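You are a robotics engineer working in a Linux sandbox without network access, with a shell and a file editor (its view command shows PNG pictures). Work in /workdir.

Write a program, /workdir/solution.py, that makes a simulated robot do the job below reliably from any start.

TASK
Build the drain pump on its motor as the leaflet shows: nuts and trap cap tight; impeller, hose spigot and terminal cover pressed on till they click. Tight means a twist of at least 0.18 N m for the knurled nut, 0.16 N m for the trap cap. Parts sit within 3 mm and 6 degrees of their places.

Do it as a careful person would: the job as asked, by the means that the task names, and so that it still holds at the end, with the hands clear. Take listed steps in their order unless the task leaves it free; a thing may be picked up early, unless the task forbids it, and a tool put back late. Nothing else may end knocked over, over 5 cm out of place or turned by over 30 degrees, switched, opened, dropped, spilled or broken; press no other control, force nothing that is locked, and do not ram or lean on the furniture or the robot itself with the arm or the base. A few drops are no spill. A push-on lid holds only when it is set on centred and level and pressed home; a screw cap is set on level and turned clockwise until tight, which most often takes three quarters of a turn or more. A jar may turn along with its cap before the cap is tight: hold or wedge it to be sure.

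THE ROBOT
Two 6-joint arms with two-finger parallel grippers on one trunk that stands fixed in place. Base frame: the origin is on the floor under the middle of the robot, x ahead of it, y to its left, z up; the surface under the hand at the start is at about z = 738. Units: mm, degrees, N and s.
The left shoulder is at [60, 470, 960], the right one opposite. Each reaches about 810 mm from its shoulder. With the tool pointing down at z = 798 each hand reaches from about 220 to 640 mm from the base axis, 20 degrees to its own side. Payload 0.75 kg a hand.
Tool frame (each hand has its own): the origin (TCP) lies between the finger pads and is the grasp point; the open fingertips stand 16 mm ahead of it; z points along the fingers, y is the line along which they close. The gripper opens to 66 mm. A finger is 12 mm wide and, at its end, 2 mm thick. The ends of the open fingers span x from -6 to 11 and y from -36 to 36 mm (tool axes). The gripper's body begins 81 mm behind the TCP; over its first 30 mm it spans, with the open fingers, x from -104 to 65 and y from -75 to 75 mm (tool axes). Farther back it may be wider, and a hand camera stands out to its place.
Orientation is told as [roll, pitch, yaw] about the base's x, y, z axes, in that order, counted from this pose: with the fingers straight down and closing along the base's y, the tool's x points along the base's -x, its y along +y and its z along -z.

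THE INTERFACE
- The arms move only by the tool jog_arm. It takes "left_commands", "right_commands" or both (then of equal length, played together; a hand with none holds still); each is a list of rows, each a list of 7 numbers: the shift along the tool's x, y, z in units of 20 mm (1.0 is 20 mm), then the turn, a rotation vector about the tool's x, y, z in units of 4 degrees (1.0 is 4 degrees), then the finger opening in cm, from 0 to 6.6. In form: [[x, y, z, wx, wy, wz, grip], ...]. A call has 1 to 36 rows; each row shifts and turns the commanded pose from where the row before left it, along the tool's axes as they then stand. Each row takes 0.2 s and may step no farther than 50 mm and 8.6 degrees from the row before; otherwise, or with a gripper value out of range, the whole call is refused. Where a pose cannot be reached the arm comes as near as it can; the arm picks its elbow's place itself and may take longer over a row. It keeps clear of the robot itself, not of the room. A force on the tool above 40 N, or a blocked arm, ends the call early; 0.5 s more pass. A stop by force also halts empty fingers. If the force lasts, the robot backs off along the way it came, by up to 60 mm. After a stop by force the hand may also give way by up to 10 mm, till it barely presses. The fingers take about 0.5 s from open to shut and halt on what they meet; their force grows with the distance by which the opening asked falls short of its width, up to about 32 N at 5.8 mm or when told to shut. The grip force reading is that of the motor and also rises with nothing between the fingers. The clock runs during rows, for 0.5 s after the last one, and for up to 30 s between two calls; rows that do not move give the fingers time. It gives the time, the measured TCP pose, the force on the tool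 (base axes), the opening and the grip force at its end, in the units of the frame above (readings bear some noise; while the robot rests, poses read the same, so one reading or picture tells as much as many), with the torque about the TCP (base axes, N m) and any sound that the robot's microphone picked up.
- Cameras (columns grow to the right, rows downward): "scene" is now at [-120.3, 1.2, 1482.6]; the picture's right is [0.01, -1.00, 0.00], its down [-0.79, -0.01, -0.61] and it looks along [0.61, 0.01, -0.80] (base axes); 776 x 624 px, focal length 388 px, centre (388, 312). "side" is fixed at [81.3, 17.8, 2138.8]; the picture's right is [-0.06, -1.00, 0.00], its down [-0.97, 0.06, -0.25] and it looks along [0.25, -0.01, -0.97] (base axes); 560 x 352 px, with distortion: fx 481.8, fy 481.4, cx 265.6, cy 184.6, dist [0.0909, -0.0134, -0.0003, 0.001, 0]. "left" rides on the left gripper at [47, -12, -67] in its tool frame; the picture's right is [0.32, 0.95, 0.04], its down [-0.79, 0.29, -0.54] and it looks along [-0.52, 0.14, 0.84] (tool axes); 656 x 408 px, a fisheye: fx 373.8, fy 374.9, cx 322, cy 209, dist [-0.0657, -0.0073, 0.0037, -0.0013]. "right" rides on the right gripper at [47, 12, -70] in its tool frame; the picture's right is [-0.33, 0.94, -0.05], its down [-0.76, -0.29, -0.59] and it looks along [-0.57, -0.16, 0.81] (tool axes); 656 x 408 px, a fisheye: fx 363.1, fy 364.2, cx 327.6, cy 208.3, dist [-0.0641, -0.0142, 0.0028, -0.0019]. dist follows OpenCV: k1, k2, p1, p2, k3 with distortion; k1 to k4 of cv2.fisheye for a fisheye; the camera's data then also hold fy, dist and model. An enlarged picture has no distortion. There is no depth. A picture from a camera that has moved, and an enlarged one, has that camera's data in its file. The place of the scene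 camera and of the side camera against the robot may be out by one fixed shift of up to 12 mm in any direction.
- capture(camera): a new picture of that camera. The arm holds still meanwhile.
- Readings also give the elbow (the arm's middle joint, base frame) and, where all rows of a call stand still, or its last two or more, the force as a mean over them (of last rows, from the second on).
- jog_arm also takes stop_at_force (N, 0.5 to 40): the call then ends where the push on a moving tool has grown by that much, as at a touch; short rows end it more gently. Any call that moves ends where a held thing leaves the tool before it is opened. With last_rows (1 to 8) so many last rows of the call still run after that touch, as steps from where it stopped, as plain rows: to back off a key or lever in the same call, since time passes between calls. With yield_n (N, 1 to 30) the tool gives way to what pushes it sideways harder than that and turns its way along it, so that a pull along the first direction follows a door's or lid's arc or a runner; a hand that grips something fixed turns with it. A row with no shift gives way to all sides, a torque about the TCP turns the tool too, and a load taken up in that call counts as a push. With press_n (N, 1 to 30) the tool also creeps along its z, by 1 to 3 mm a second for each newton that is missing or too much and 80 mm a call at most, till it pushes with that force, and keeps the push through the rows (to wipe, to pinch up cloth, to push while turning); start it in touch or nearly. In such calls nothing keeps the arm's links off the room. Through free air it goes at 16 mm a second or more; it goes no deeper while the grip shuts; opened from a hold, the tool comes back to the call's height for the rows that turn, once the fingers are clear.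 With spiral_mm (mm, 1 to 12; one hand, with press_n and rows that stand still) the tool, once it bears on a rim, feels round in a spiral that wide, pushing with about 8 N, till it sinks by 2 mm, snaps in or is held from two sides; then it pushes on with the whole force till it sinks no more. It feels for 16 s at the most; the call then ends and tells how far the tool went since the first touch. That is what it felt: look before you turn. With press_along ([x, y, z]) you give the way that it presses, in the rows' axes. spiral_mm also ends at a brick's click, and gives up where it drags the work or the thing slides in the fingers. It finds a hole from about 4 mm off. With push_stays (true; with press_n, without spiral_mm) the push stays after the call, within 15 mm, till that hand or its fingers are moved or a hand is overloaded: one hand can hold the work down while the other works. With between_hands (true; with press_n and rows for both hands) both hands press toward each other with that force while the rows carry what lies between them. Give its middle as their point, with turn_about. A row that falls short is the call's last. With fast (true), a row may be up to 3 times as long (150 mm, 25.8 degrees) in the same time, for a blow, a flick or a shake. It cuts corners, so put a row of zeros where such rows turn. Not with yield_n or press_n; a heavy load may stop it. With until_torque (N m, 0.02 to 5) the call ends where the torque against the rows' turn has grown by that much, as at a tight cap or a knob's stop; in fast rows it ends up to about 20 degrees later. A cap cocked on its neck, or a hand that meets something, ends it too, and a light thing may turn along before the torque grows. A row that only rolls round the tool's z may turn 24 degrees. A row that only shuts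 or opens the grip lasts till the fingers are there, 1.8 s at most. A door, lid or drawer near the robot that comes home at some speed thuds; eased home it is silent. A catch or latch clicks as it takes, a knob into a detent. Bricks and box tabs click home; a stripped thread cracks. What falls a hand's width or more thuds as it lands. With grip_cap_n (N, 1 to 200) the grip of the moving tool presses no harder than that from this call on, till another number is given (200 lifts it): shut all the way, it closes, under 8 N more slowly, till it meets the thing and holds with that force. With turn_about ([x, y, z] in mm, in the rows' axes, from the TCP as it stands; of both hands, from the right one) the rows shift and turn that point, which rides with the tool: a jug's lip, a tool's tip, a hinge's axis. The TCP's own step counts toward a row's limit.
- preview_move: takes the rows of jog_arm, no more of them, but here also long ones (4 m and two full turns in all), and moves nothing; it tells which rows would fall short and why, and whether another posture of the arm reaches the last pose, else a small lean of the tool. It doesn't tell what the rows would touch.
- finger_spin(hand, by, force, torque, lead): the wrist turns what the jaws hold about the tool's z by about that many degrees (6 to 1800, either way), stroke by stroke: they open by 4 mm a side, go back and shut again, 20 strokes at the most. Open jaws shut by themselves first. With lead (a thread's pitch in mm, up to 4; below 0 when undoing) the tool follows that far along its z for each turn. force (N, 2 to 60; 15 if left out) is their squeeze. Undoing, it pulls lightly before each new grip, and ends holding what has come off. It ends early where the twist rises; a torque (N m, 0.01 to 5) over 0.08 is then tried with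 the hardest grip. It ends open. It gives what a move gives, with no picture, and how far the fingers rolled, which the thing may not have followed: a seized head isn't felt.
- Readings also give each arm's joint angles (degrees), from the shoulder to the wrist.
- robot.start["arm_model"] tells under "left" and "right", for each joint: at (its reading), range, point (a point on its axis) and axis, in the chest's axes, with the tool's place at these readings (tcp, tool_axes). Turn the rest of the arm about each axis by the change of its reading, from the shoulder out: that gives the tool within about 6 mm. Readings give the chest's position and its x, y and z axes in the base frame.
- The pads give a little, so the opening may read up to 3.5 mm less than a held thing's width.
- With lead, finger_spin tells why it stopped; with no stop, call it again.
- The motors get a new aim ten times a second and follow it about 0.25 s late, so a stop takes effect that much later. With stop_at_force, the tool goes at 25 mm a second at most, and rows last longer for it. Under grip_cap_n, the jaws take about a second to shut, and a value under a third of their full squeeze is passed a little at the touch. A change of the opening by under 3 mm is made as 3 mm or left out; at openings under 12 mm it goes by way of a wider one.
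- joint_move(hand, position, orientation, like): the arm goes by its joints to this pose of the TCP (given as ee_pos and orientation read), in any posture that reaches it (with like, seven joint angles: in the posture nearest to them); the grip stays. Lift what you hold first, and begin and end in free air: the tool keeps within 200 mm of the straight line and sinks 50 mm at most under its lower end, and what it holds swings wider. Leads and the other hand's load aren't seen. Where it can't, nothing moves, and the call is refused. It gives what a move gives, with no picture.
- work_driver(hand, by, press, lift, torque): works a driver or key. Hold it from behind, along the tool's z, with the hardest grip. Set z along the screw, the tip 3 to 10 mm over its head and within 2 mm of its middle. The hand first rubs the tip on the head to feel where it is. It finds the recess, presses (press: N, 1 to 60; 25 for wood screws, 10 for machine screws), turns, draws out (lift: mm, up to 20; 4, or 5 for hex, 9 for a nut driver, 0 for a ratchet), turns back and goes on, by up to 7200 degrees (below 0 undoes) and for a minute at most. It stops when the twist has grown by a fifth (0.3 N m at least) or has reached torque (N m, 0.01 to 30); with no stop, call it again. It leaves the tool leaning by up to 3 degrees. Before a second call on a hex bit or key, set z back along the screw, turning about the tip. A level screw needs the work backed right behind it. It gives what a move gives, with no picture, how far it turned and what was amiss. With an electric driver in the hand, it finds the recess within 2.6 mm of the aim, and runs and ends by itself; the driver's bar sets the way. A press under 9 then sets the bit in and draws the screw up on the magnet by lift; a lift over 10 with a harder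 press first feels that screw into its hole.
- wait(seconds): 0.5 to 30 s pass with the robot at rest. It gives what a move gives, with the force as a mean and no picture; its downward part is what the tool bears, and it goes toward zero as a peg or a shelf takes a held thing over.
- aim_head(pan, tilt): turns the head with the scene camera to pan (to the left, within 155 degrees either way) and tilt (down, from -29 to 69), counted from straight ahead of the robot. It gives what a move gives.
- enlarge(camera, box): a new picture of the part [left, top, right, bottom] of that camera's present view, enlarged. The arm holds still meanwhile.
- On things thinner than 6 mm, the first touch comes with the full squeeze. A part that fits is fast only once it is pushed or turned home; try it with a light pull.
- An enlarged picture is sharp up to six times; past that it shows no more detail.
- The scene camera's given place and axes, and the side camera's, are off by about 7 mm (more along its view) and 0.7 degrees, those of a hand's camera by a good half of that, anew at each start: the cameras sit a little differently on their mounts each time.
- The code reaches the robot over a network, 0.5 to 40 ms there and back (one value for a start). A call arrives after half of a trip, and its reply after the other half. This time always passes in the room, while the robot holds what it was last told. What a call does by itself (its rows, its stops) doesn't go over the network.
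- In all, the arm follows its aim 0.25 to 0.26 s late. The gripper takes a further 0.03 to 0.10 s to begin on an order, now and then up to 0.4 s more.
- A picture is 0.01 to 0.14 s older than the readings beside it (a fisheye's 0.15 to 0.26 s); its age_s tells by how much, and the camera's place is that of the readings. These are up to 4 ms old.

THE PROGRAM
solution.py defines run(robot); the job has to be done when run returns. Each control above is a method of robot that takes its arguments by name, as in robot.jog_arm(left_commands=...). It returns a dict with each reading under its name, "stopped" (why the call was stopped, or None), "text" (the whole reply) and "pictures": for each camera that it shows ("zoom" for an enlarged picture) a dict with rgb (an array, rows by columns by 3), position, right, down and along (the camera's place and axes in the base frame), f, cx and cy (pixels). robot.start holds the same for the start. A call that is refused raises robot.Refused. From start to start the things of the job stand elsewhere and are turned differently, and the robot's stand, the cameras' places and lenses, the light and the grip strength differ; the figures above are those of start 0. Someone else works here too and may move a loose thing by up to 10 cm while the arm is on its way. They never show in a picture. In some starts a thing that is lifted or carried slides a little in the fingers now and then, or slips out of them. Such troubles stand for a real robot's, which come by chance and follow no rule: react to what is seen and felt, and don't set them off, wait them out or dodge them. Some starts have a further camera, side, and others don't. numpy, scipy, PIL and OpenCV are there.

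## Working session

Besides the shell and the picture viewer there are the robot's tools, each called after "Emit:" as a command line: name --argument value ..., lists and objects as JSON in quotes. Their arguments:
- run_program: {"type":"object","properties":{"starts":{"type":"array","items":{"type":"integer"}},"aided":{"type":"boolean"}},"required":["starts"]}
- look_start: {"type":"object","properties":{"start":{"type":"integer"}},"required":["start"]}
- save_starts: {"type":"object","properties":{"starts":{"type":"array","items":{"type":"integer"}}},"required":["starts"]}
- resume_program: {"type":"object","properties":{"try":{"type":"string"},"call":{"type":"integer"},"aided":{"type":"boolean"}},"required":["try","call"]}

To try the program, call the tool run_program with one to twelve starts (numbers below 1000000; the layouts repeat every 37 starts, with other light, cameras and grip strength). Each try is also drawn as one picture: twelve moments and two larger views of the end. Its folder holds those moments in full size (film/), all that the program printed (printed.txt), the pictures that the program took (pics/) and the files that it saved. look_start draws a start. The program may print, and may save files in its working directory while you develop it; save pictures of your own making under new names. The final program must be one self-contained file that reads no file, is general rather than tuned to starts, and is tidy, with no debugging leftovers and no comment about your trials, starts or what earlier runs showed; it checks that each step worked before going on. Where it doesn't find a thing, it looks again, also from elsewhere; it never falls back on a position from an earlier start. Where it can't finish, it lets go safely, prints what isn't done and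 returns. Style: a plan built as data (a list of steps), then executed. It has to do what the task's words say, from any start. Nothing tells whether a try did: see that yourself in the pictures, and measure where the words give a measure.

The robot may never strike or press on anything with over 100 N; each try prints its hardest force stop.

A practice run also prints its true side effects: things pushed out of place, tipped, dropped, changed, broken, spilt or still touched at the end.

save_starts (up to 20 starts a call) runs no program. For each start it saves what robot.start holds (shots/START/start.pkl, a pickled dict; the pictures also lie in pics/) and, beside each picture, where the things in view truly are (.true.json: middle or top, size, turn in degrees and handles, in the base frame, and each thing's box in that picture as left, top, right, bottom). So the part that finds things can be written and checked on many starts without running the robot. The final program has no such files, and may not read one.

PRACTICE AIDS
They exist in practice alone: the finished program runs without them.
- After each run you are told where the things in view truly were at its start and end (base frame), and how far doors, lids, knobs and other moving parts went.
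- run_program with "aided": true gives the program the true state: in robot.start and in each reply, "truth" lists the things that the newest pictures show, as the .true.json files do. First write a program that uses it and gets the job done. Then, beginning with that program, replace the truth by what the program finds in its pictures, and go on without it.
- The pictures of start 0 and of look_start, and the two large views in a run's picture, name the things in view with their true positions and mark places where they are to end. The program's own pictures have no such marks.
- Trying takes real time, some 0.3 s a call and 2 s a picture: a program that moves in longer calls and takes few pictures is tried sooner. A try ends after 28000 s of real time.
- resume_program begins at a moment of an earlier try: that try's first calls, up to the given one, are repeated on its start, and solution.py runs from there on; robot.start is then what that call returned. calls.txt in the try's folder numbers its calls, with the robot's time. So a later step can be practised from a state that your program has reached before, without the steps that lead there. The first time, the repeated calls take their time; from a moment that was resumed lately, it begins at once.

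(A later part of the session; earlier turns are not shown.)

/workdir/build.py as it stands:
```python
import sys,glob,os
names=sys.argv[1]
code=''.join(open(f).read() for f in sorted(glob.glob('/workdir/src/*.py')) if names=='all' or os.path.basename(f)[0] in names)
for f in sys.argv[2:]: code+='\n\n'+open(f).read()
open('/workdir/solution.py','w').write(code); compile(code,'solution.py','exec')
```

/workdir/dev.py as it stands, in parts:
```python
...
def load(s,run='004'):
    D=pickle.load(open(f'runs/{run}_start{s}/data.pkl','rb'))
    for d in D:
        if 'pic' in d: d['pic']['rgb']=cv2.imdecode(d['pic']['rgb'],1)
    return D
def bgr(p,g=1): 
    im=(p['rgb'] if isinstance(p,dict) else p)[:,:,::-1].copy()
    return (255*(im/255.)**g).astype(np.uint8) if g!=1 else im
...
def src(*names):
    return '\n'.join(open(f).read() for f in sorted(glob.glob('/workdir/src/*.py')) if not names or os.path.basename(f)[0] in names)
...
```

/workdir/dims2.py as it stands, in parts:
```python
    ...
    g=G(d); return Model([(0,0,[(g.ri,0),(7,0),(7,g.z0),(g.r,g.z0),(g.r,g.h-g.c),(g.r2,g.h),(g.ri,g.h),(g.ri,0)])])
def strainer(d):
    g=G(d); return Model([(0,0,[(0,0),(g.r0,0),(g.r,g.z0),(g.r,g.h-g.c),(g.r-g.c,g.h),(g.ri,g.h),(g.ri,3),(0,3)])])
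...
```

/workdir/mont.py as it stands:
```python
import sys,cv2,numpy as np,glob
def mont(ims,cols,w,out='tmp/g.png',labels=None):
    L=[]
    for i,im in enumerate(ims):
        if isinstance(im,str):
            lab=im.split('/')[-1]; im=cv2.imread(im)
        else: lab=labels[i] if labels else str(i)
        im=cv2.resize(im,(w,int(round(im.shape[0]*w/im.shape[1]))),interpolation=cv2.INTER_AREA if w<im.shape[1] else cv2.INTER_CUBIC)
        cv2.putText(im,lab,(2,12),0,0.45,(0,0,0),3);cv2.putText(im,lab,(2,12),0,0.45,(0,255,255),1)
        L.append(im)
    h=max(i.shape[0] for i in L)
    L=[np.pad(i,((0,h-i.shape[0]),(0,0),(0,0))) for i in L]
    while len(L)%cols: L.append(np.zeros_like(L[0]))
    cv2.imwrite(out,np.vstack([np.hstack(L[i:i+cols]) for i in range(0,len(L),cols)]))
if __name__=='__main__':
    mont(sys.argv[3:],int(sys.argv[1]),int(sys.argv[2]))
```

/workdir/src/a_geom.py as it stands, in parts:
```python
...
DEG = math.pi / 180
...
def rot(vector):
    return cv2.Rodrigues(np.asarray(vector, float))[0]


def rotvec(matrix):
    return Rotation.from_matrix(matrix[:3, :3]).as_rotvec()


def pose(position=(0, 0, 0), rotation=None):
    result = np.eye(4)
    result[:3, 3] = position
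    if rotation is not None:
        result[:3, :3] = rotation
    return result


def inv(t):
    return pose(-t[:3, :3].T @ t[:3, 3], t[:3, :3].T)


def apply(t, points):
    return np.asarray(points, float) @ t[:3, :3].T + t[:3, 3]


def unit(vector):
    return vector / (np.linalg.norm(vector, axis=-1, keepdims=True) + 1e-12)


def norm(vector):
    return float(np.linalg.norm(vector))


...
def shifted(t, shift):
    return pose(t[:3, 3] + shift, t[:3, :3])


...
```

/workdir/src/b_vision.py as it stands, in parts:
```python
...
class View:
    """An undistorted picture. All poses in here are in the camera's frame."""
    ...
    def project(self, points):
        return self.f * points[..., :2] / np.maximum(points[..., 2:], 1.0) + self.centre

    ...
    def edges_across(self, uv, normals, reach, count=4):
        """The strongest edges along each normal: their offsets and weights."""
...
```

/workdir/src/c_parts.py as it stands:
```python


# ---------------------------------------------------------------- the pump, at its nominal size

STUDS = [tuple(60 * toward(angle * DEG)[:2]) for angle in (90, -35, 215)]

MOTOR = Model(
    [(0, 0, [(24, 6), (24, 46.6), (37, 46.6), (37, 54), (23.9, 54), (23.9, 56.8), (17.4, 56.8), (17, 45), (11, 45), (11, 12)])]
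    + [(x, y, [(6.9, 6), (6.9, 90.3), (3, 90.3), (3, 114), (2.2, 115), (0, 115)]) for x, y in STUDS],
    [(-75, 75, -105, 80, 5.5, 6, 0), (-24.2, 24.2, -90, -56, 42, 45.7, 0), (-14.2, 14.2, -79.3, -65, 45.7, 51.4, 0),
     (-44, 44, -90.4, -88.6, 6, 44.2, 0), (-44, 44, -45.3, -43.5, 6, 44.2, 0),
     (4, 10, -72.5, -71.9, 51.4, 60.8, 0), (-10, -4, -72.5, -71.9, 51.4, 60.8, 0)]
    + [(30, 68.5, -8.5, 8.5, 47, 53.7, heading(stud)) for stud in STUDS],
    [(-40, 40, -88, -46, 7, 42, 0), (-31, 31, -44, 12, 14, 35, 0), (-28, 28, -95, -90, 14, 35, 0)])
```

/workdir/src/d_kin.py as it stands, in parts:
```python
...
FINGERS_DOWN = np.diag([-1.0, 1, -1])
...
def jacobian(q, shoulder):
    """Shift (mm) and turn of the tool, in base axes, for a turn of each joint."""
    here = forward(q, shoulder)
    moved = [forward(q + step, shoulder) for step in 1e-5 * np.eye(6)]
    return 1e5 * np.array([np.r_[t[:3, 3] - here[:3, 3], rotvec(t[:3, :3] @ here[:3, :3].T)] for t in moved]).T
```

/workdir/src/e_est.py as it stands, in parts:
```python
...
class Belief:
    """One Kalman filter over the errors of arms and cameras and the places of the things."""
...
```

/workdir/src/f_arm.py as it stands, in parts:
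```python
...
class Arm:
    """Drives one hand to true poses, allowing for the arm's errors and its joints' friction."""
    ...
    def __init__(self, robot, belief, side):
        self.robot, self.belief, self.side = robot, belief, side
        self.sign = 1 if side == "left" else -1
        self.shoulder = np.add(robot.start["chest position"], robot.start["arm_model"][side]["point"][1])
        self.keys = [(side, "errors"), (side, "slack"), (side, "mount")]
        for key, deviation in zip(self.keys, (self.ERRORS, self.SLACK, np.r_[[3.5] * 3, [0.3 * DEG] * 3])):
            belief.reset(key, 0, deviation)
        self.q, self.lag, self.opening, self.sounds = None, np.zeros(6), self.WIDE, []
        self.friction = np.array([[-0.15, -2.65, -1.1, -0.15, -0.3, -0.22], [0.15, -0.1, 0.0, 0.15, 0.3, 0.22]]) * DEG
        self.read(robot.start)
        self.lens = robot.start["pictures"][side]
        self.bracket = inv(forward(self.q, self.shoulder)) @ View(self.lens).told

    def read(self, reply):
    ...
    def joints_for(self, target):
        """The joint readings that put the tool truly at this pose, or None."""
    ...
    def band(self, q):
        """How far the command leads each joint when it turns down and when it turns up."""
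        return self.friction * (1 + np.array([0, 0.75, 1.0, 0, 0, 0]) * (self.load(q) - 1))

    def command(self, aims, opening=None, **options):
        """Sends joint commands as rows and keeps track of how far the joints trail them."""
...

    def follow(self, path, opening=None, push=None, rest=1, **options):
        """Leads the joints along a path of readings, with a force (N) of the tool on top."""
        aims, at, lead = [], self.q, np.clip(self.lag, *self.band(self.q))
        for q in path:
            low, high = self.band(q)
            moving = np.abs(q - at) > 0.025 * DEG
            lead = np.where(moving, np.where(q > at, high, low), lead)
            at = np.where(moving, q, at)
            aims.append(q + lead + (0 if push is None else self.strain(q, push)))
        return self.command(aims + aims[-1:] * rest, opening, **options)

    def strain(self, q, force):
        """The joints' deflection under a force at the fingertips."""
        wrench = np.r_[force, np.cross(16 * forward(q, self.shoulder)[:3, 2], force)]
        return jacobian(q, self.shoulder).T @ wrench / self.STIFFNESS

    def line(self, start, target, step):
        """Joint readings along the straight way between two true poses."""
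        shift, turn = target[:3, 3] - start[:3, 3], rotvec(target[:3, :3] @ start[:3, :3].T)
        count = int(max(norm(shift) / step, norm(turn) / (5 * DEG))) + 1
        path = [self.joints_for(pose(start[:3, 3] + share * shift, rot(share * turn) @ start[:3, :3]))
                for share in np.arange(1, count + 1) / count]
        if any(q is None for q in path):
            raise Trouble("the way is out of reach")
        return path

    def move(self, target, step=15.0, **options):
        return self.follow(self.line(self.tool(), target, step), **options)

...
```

View /workdir/tmp/g.png

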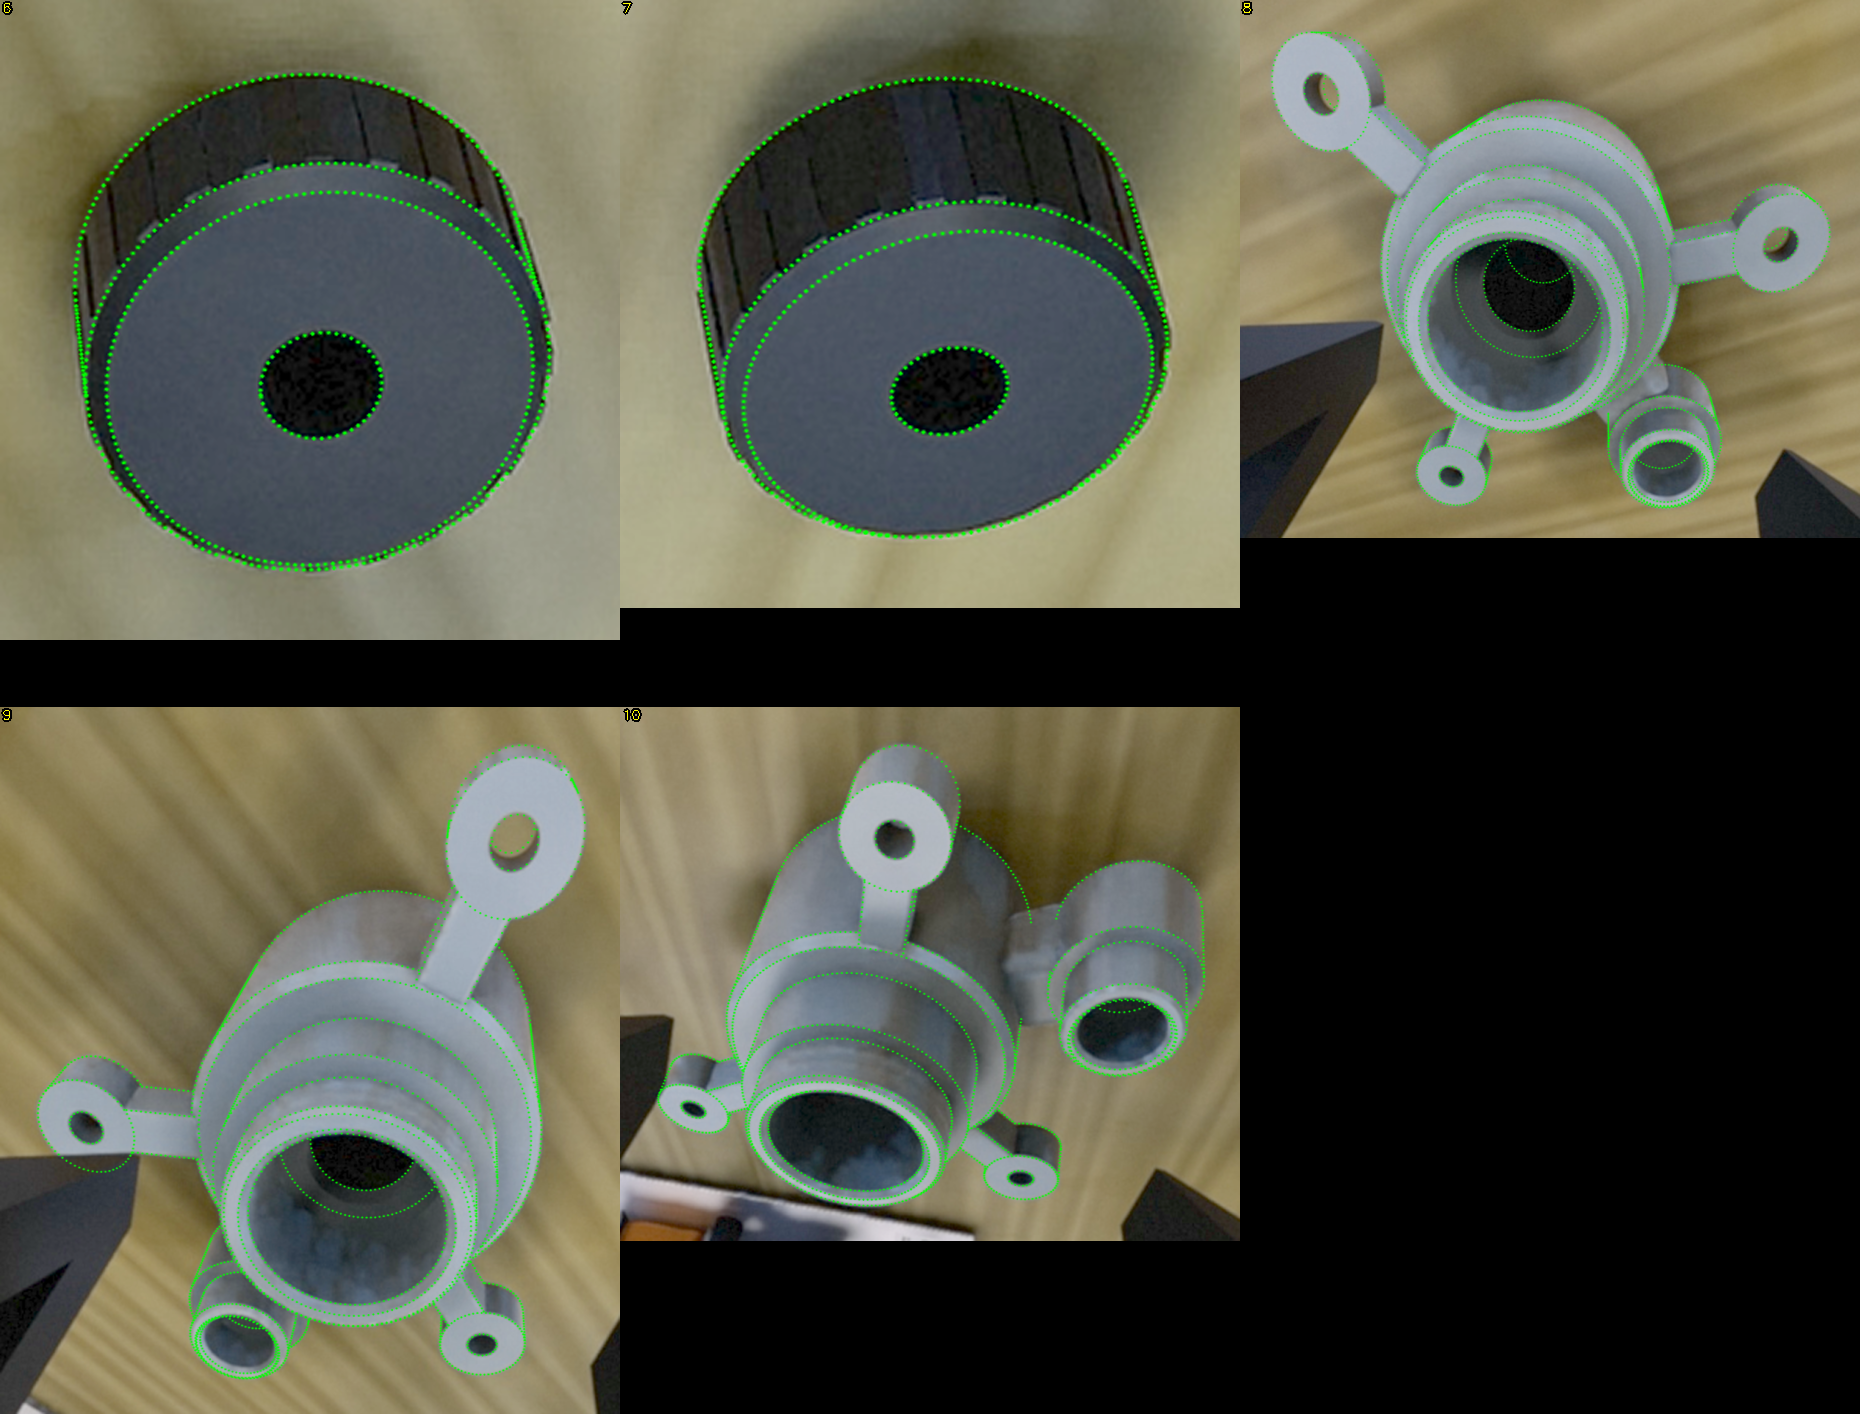

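```bash
cd /workdir && cat > t5.py <<'E'
from dev import *
exec(src('a','b'))
D=load(9,'008')
ims=[]
for i in (18,20,41,43):
    d=D[i]; v=View(d['pic']); im=bgr(d['pic'],.45); C=inv(d['mount']); print(d['mount'][:3,3])
    for s in(-1,1):
        for z in (16,0,-16,-32):
            a=v.project(apply(C,[[x,s*d['width']/2,z] for x in(-12,-6,0,6,12)]))
            for p in a: cv2.circle(im,(int(p[0]),int(p[1])),2,(0,255,0) if z else (0,0,255),-1)
    ims.append(im[120:])
mont(ims,2,800)
E
python t5.py
```

```text
[ 50.07 -11.92 -75.28]
[ 50.07 -11.92 -75.28]
[ 53.3   12.14 -71.95]
[ 53.3   12.14 -71.95]
```

View /workdir/tmp/g.png

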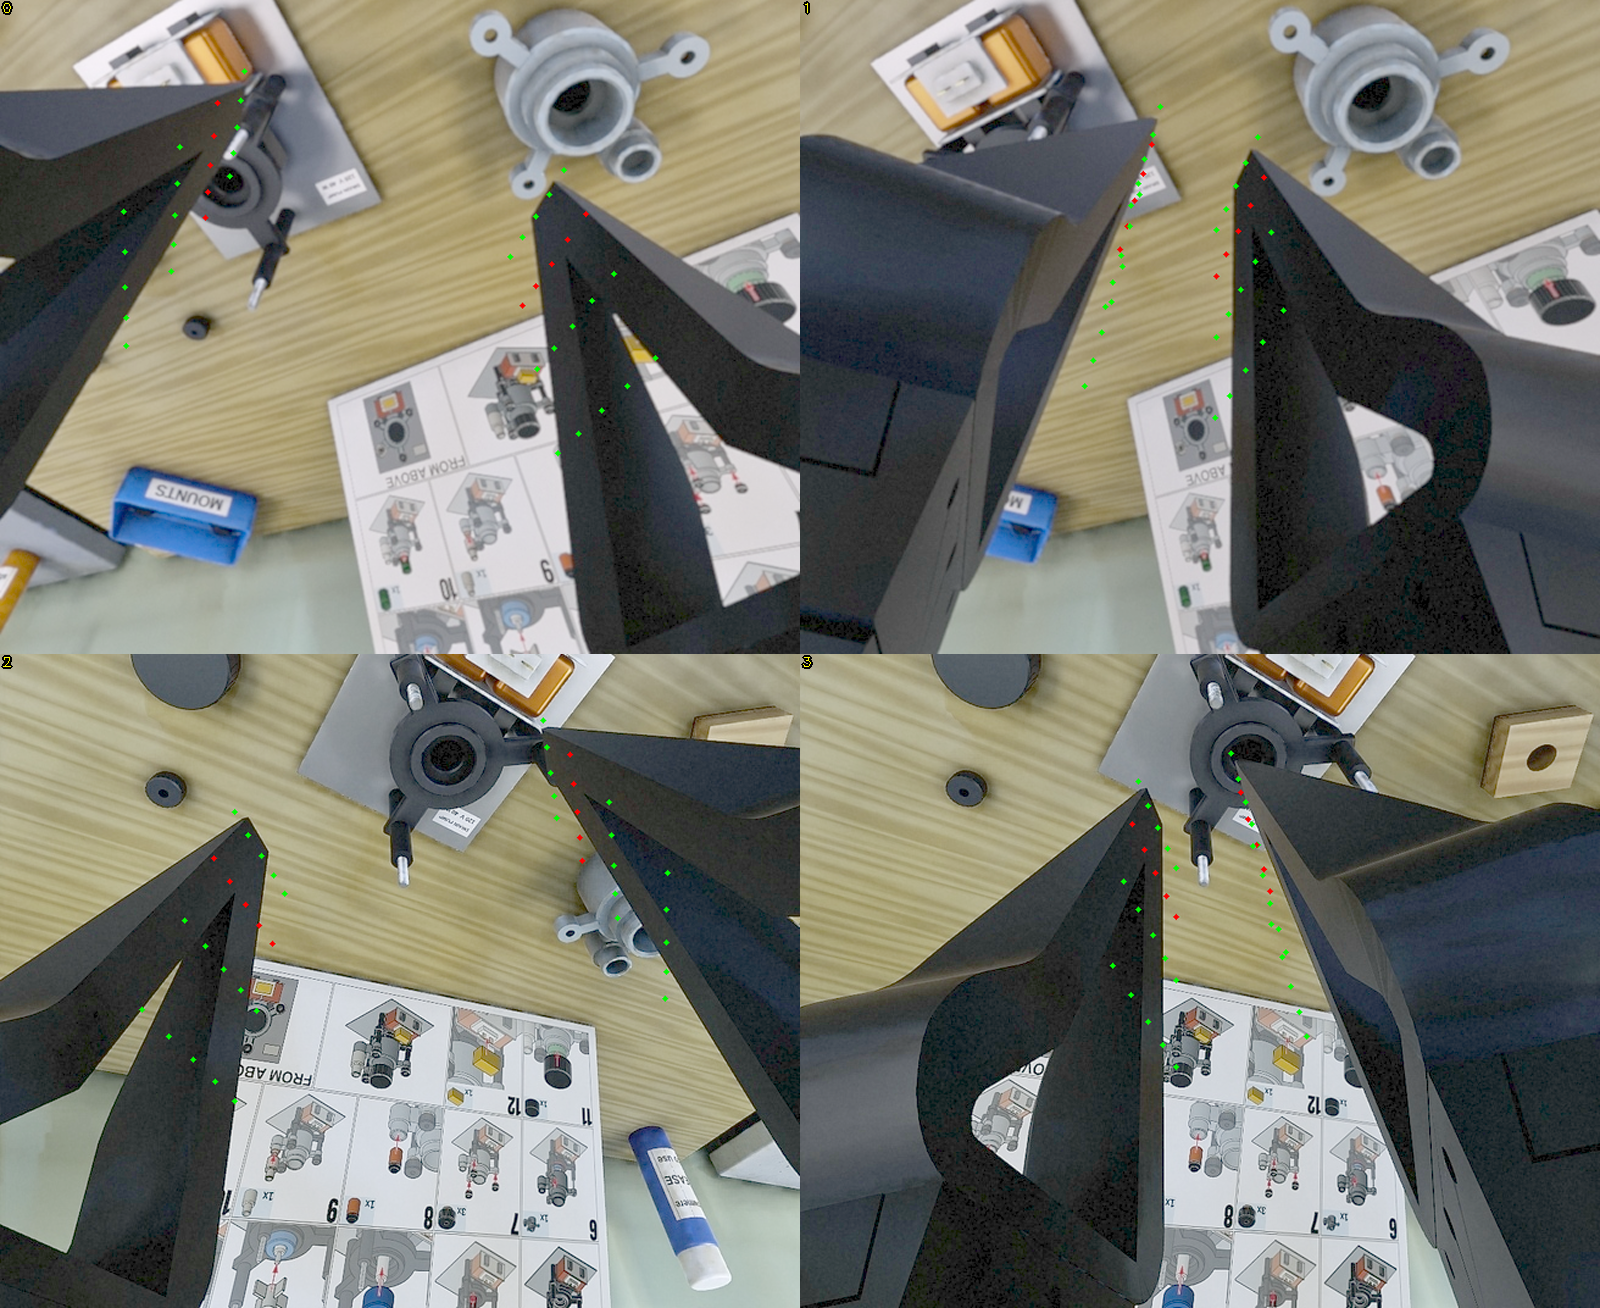

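```bash
cd /workdir && cat > t5.py <<'E'
from dev import *
from scipy.optimize import least_squares
exec(src('a','b'))
D=load(9,'008'); I=(18,19,20,41,42,43); V={i:View(D[i]['pic']) for i in I}
def lines(p,w):
    xa,xb,x2,ya,x3,y3=p[:6]; L=[]
    for s in(-1,1):
        for a,b in(((xb,0,16),(x2,0,-24)),((xa,ya,16),(x3,y3,-14)),((xa,0,16),(xb,0,16))):
            L.append([np.array([q[0],s*(w/2+q[1]),q[2]]) for q in(a,b)])
    return L
def pix(p,i):
    k=6 if i<30 else 9; C=inv(shifted(D[i]['mount'],p[k:k+3])); U=[];N=[]
    for a,b in lines(p,D[i]['width']):
        t=np.linspace(.06,.94,int(norm(b-a)))[:,None]; u=V[i].project(apply(C,a+t*(b-a))); d=unit(u[-1]-u[0]); U.append(u);N.append(np.tile([-d[1],d[0]],(len(u),1)))
    return np.vstack(U),np.vstack(N)
p=np.array([9.5,0,-15,.5,13,14,0,0,-1.5,0,0,-1.3])
for w in (12,8,6,4,3,2,1.5,1,1):
    M={}
    for i in I:
        u,n=pix(p,i); off,st=V[i].edges_across(u,n,int(3*w+1)); near=st*np.exp(-.5*(off/w)**2); j=near.argmax(1); M[i]=(u+n*off[np.arange(len(u)),j][:,None],n,np.sqrt(near.max(1)))
    def res(p): return np.concatenate([((pix(p,i)[0]-M[i][0])*M[i][1]).sum(1)*M[i][2] for i in I]+[[5*p[6],5*p[9]]])
    r=least_squares(res,p); p=r.x; print(w,p,np.sqrt(np.mean(r.fun**2)))
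ims=[]
for i in (18,20,42):
    im=bgr(D[i]['pic'],.45)
    for q in pix(p,i)[0]: cv2.circle(im,(int(q[0]*16),int(q[1]*16)),16,(0,255,0),-1,cv2.LINE_AA,4)
    ims.append(im[140:520])
mont(ims,3,560)
E
python t5.py
```

```text
Traceback (most recent call last):
  File "/workdir/t5.py", line 22, in <module>
    r=least_squares(res,p); p=r.x; print(w,p,np.sqrt(np.mean(r.fun**2)))
  File "/workdir/t5.py", line 21, in res
    def res(p): return np.concatenate([((pix(p,i)[0]-M[i][0])*M[i][1]).sum(1)*M[i][2] for i in I]+[[5*p[6],5*p[9]]])
                                         ~~~~~~~~~~~^~~~~~~~
ValueError: operands could not be broadcast together with shapes (162,2) (168,2) 
```

View /workdir/tmp/g.png

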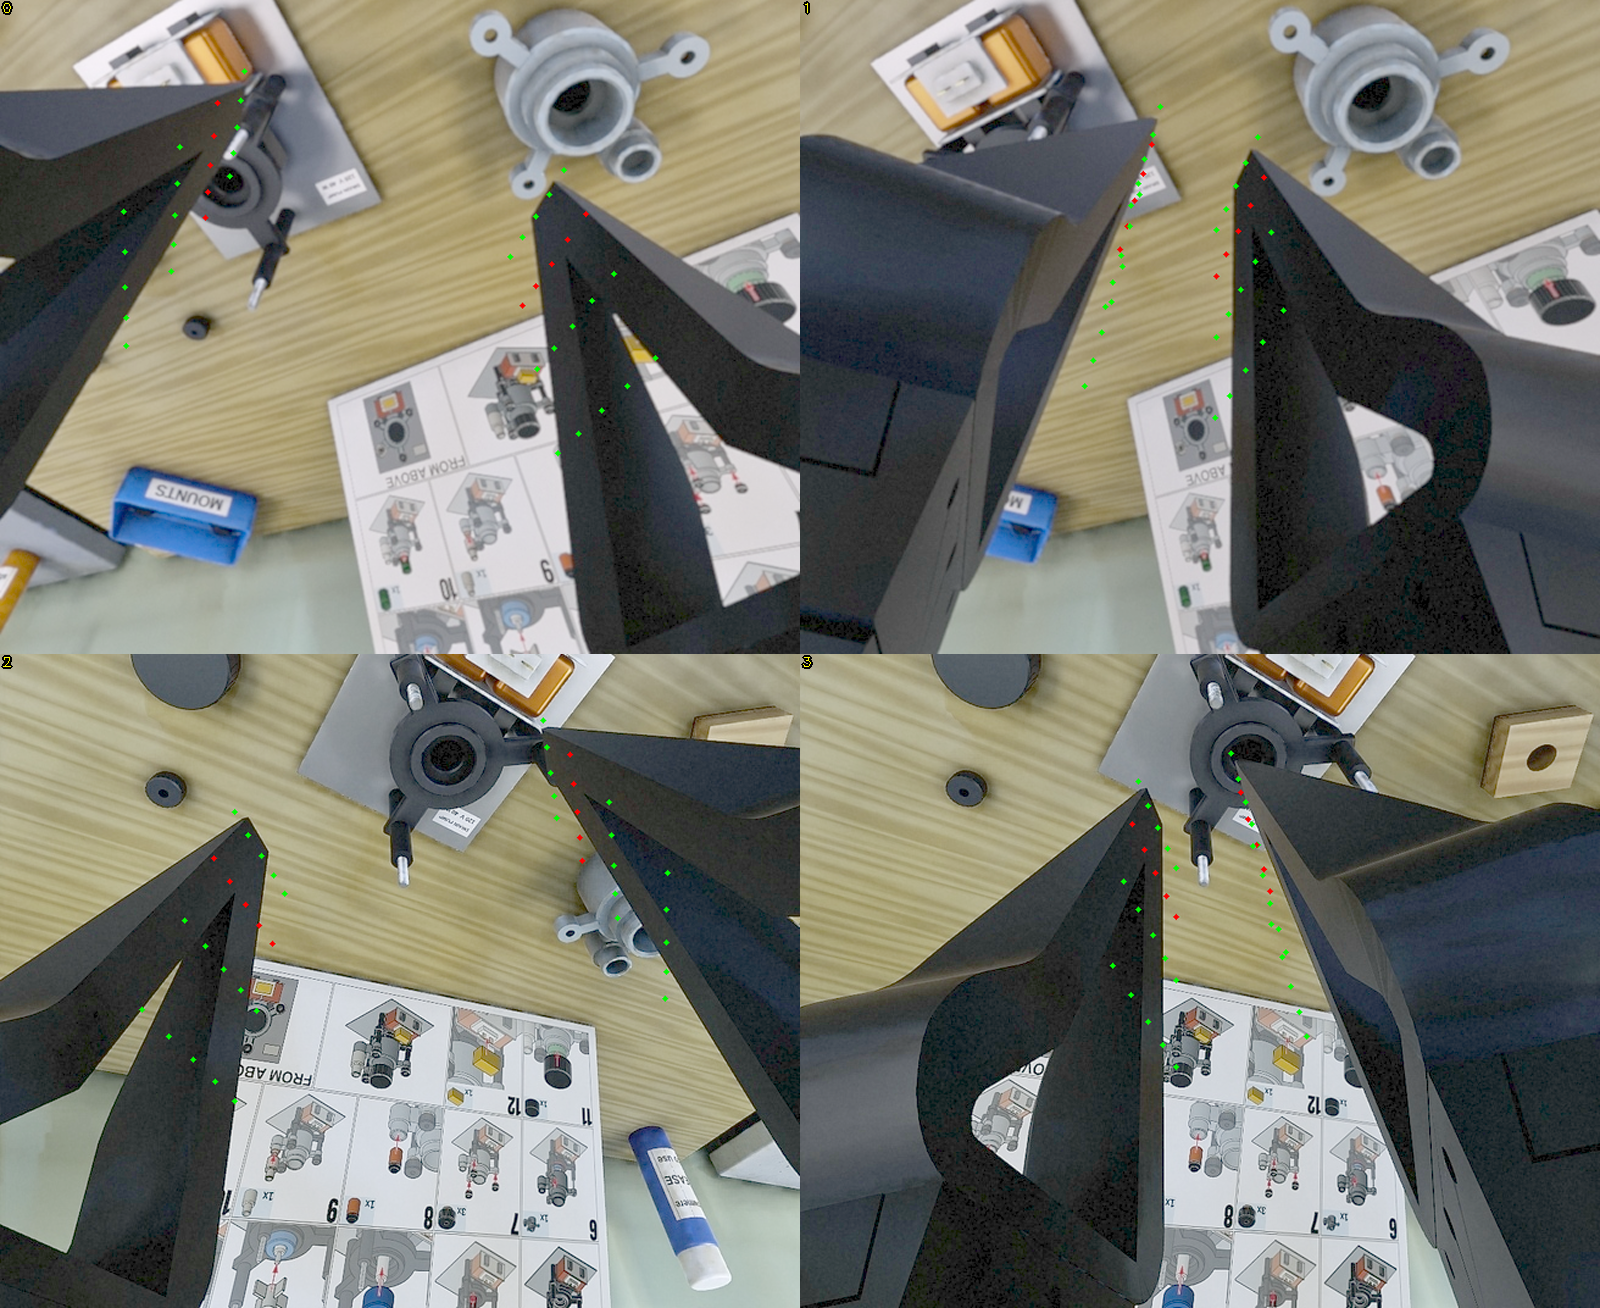

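```bash
cd /workdir && sed -i 's/int(norm(b-a))/(8 if a[2]==b[2] else 35)/' t5.py && python t5.py
```

```text
12 [ 8.46 -0.03 -7.34  1.76 14.95 14.85  0.3   0.3  -1.67 -0.3  -0.74 -2.33] 3.085038419002058
8 [ 8.34 -1.07 -6.91  2.71 15.04 14.71  0.21  0.33 -1.46 -0.21 -0.77 -2.23] 2.1891179332786295
6 [ 8.59 -1.11 -6.93  2.23 14.89 14.77  0.23  0.25 -1.61 -0.23 -0.73 -2.26] 1.8454316677426064
4 [ 8.73 -1.19 -6.94  1.88 14.81 14.87  0.22  0.19 -1.59 -0.22 -0.67 -2.33] 1.3616218828491504
3 [ 8.68 -1.25 -6.88  1.93 14.76 14.92  0.2   0.17 -1.6  -0.2  -0.62 -2.45] 1.0680295395326338
2 [ 8.66 -1.33 -6.73  1.99 14.72 15.    0.18  0.16 -1.56 -0.18 -0.58 -2.52] 0.7218510364366487
1.5 [ 8.64 -1.35 -6.63  2.02 14.69 15.05  0.17  0.16 -1.54 -0.17 -0.55 -2.56] 0.5277710452008115
1 [ 8.62 -1.31 -6.71  2.07 14.68 15.07  0.17  0.15 -1.53 -0.17 -0.53 -2.57] 0.34361872191566456
1 [ 8.6  -1.29 -6.76  2.1  14.67 15.09  0.16  0.15 -1.54 -0.16 -0.52 -2.6 ] 0.338129130880096
```

View /workdir/tmp/g.png

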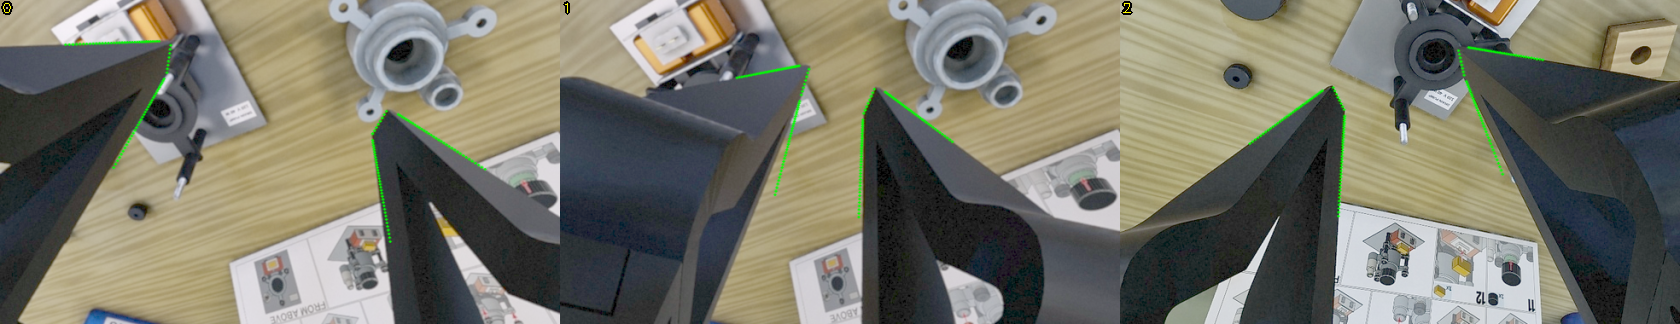

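```bash
cd /workdir && sed -i 's/(x2,0,-24)/(x2,p[12],-24)/; s/((xb,0,16),(x2/((xb,p[13],16),(x2/; s/((xa,0,16),(xb,0,16))/((xa,p[13],16),(xb,p[13],16))/; s/^p=np.array.*/p=np.array([8.6,-1.3,-12,1,14.7,15,0,0,-1.5,0,0,-2,4,0])/' t5.py && python t5.py | tail -2
```

```text
1 [  8.21  -1.27 -15.71   2.65  14.25  15.76   0.01  -0.01  -1.66  -0.01  -0.21  -3.37   3.96  -0.07] 0.23206112063480755
1 [  8.21  -1.27 -15.71   2.65  14.25  15.76   0.01  -0.01  -1.66  -0.01  -0.21  -3.37   3.96  -0.07] 0.2313603523518966
```

View /workdir/tmp/g.png

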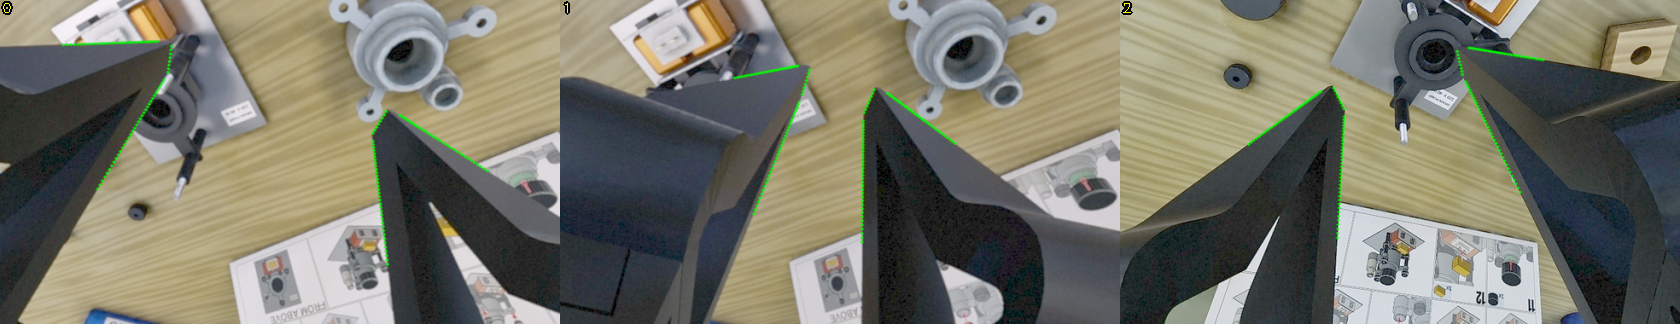

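```bash
cd /workdir
python - <<'E'
s=open('src/f_arm.py').read()
s=s.replace("""        self.read(robot.start)
        self.lens""","""        self.trim, self.way = np.zeros((2, 6)), np.zeros(6, int)
        self.read(robot.start)
        self.lens""")
s=s.replace("return self.friction * (1","return self.trim + self.friction * (1")
i=s.index("    def follow"); j=s.index("    def strain")
s=s[:i]+'''    def follow(self, path, opening=None, push=None, learn=False, rest=0, **options):
        """Leads the joints along a path of readings, with a force (N) of the tool on top."""
        aims, before, at, lead = [], self.q, self.q, np.clip(self.lag, *self.band(self.q))
        for q in path:
            moving = np.abs(q - at) > 0.02 * DEG
            self.way, at = np.where(moving, q > at, self.way), np.where(moving, q, at)
            lead = np.where(moving, self.band(q)[self.way, range(6)], lead)
            aims.append(q + lead + (0 if push is None else self.strain(q, push)))
        done = self.command(aims + aims[-1:] * rest, opening, **options)
        if done and learn:
            stuck = (np.abs(self.q - before) < 0.3 * np.abs(at - before)) * (2 * self.way - 1) * 0.06 * np.ptp(self.friction, axis=0)
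            self.trim[self.way, range(6)] += (at != before) * (at - self.q + stuck)
        return done

    def nudge(self, target, point, axis, **options):
        """One small step toward a pose that is exact for a point of the tool across an axis.
        It spares shoulder and elbow a reversal where the wrist can make up for them."""
        tool = self.tool()
        lever = tool[:3, :3] @ point
        slope = jacobian(self.q, self.shoulder)
        slope[:3] += np.cross(slope[3:].T, lever).T
        miss = np.r_[apply(target, point) - apply(tool, point), rotvec(target @ inv(tool))]
        weight = np.diag([8, 8, 8, 100, 100, 100.0])
        weight[:3, :3] -= 7.4 * np.outer(axis, axis)
        best = None
        for frozen in ([], [1], [2], [1, 2]):
            free = ~np.isin(range(6), frozen)
            step = np.linalg.lstsq(weight @ slope * free, weight @ miss, rcond=None)[0] * free
            cost = norm(weight @ (miss - slope @ step)) + 0.8 * (free & ((step > 0) != self.way))[1:3].sum()
            if best is None or cost < best[0]:
                best = cost, step
        self.want = best[1]
        return self.follow([self.q + 0.7 * best[1], self.q + best[1]], learn=True, **options)

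'''+s[j:]
s=s.replace("""        path = [self.joints_for(pose(start[:3, 3] + share * shift, rot(share * turn) @ start[:3, :3]))
                for share in np.arange(1, count + 1) / count]""","""        shares = np.r_[np.arange(1, count), count - 0.4, count - 0.12, count] / count
        path = [self.joints_for(pose(start[:3, 3] + share * shift, rot(share * turn) @ start[:3, :3])) for share in shares]""")
open('src/f_arm.py','w').write(s)
E
cat > exp2.py <<'E'
def run(robot):
    np.set_printoptions(precision=2,suppress=True,linewidth=200,sign=' ',floatmode='fixed')
    log=open('log.txt','w')
    def P(*a): print(*a,file=log,flush=True)
    B=Belief(); a=Arm(robot,B,'right')
    def down(p,yaw,lean=0): return pose(p,rot(Z*yaw)@rot(-Y*lean)@FINGERS_DOWN)
    rng=np.random.default_rng(1)
    a.move(down([400,-300,1000],0),30)
    for i in range(8):
        G=down([480+rng.uniform(-60,60),-230+rng.uniform(-30,30),870],30*DEG+rng.uniform(-1,1))
        def err(G): e=a.tool(); return np.r_[(apply(e,Z*20)-apply(G,Z*20))@rot(Z*a.q[0]),norm(rotvec(inv(G)@e))/DEG]
        a.move(shifted(G,[0,0,70]),30)
        a.move(shifted(G,Z*20),learn=True); P('A',err(G),a.lag/DEG)
        for h in (16,12,9,6,4,2):
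            q=a.q; a.nudge(shifted(G,Z*h),Z*20,Z); P(' ',err(G),a.lag/DEG,a.want/DEG,(a.q-q)/DEG)
        for h in (3,3,10):
            a.move(shifted(a.tool(),-Z*h),3); P('O',err(G),a.lag/DEG)
    P(a.trim/DEG)
E
python build.py abcdef exp2.py
```

```text
(no output)
```

Emit:
run_program --starts '[0,3]'

```text
start 0: the program ran to its end; ended at 114 s after 89 calls; force stops 0; side effects: none; picture: runs/009_start0/film.png
truly, at the start (base frame, mm): pump motor middle [507.0, -54.0, 796.0], turned 87.0 degrees; magnet rotor middle [453.0, 54.0, 770.0], turned 55.0 degrees; shaft seal middle [367.0, -342.0, 746.0]; gasket ring middle [343.0, 322.0, 742.0]; pump housing middle [629.0, 175.0, 776.0], turned -157.0 degrees; check valve middle [437.0, -190.0, 751.0], turned 127.0 degrees; coin strainer middle [389.0, -230.0, 758.0], turned 20.0 degrees; impeller middle [314.0, -90.0, 749.0], turned 75.0 degrees; knurled nut middle [501.0, -404.0, 746.0], turned -140.0 degrees; knurled nut middle [351.0, -13.0, 746.0], turned 32.0 degrees; knurled nut middle [315.0, -311.0, 746.0], turned -152.0 degrees; hose spigot middle [585.0, 367.0, 755.0], turned -65.0 degrees; trap cap middle [565.0, -214.0, 753.0], turned -40.0 degrees; terminal cover middle [437.0, 140.0, 748.0], turned -31.0 degrees; rotor block middle [353.0, 61.0, 748.0], turned -73.0 degrees
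truly, at the end (base frame, mm): pump motor middle [507.0, -54.0, 796.0], turned 87.0 degrees; magnet rotor middle [453.0, 54.0, 770.0], turned 55.0 degrees; shaft seal middle [367.0, -342.0, 746.0]; gasket ring middle [343.0, 322.0, 742.0]; pump housing middle [629.0, 175.0, 776.0], turned -157.0 degrees; check valve middle [437.0, -190.0, 751.0], turned 127.0 degrees; coin strainer middle [389.0, -230.0, 758.0], turned 20.0 degrees; impeller middle [314.0, -90.0, 749.0], turned 75.0 degrees; knurled nut middle [501.0, -404.0, 746.0], turned -140.0 degrees; knurled nut middle [351.0, -13.0, 746.0], turned 32.0 degrees; knurled nut middle [315.0, -311.0, 746.0], turned -152.0 degrees; hose spigot middle [585.0, 367.0, 755.0], turned -65.0 degrees; trap cap middle [565.0, -214.0, 753.0], turned -40.0 degrees; terminal cover middle [437.0, 140.0, 748.0], turned -31.0 degrees; rotor block middle [353.0, 61.0, 748.0], turned -73.0 degrees; leaflet middle [797.0, -157.0, 864.0], turned -84.0 degrees

start 3: the program ran to its end; ended at 112 s after 89 calls; force stops 0; side effects: none; picture: runs/009_start3/film.png
truly, at the start (base frame, mm): pump motor middle [430.0, -120.0, 794.0], turned -15.0 degrees; magnet rotor middle [274.0, 63.0, 767.0], turned -72.0 degrees; shaft seal middle [341.0, -390.0, 741.0]; gasket ring middle [542.0, 294.0, 737.0]; pump housing middle [477.0, 124.0, 774.0], turned -124.0 degrees; check valve middle [267.0, -251.0, 747.0], turned 22.0 degrees; coin strainer middle [545.0, -430.0, 755.0], turned 48.0 degrees; impeller middle [625.0, -284.0, 745.0], turned 90.0 degrees; knurled nut middle [290.0, 251.0, 742.0], turned -4.0 degrees; knurled nut middle [402.0, 394.0, 742.0], turned 14.0 degrees; knurled nut middle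 [261.0, -416.0, 742.0], turned -173.0 degrees; hose spigot middle [395.0, -429.0, 751.0], turned 76.0 degrees; trap cap middle [489.0, -327.0, 749.0], turned -98.0 degrees; terminal cover middle [333.0, -325.0, 744.0], turned -19.0 degrees; rotor block middle [353.0, 186.0, 744.0], turned -115.0 degrees; leaflet middle [728.0, 9.0, 874.0], turned -95.0 degrees
truly, at the end (base frame, mm): pump motor middle [430.0, -120.0, 794.0], turned -15.0 degrees; magnet rotor middle [274.0, 63.0, 767.0], turned -72.0 degrees; shaft seal middle [341.0, -390.0, 741.0]; gasket ring middle [542.0, 294.0, 737.0]; pump housing middle [477.0, 124.0, 774.0], turned -124.0 degrees; check valve middle [267.0, -251.0, 747.0], turned 22.0 degrees; coin strainer middle [545.0, -430.0, 755.0], turned 48.0 degrees; impeller middle [625.0, -284.0, 745.0], turned 90.0 degrees; knurled nut middle [290.0, 251.0, 742.0], turned -4.0 degrees; knurled nut middle [402.0, 394.0, 742.0], turned 14.0 degrees; knurled nut middle [261.0, -416.0, 742.0], turned -173.0 degrees; hose spigot middle [395.0, -429.0, 751.0], turned 76.0 degrees; trap cap middle [489.0, -327.0, 749.0], turned -98.0 degrees; terminal cover middle [333.0, -325.0, 744.0], turned -19.0 degrees; rotor block middle [353.0, 186.0, 744.0], turned -115.0 degrees; leaflet middle [728.0, 9.0, 874.0], turned -95.0 degrees
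```

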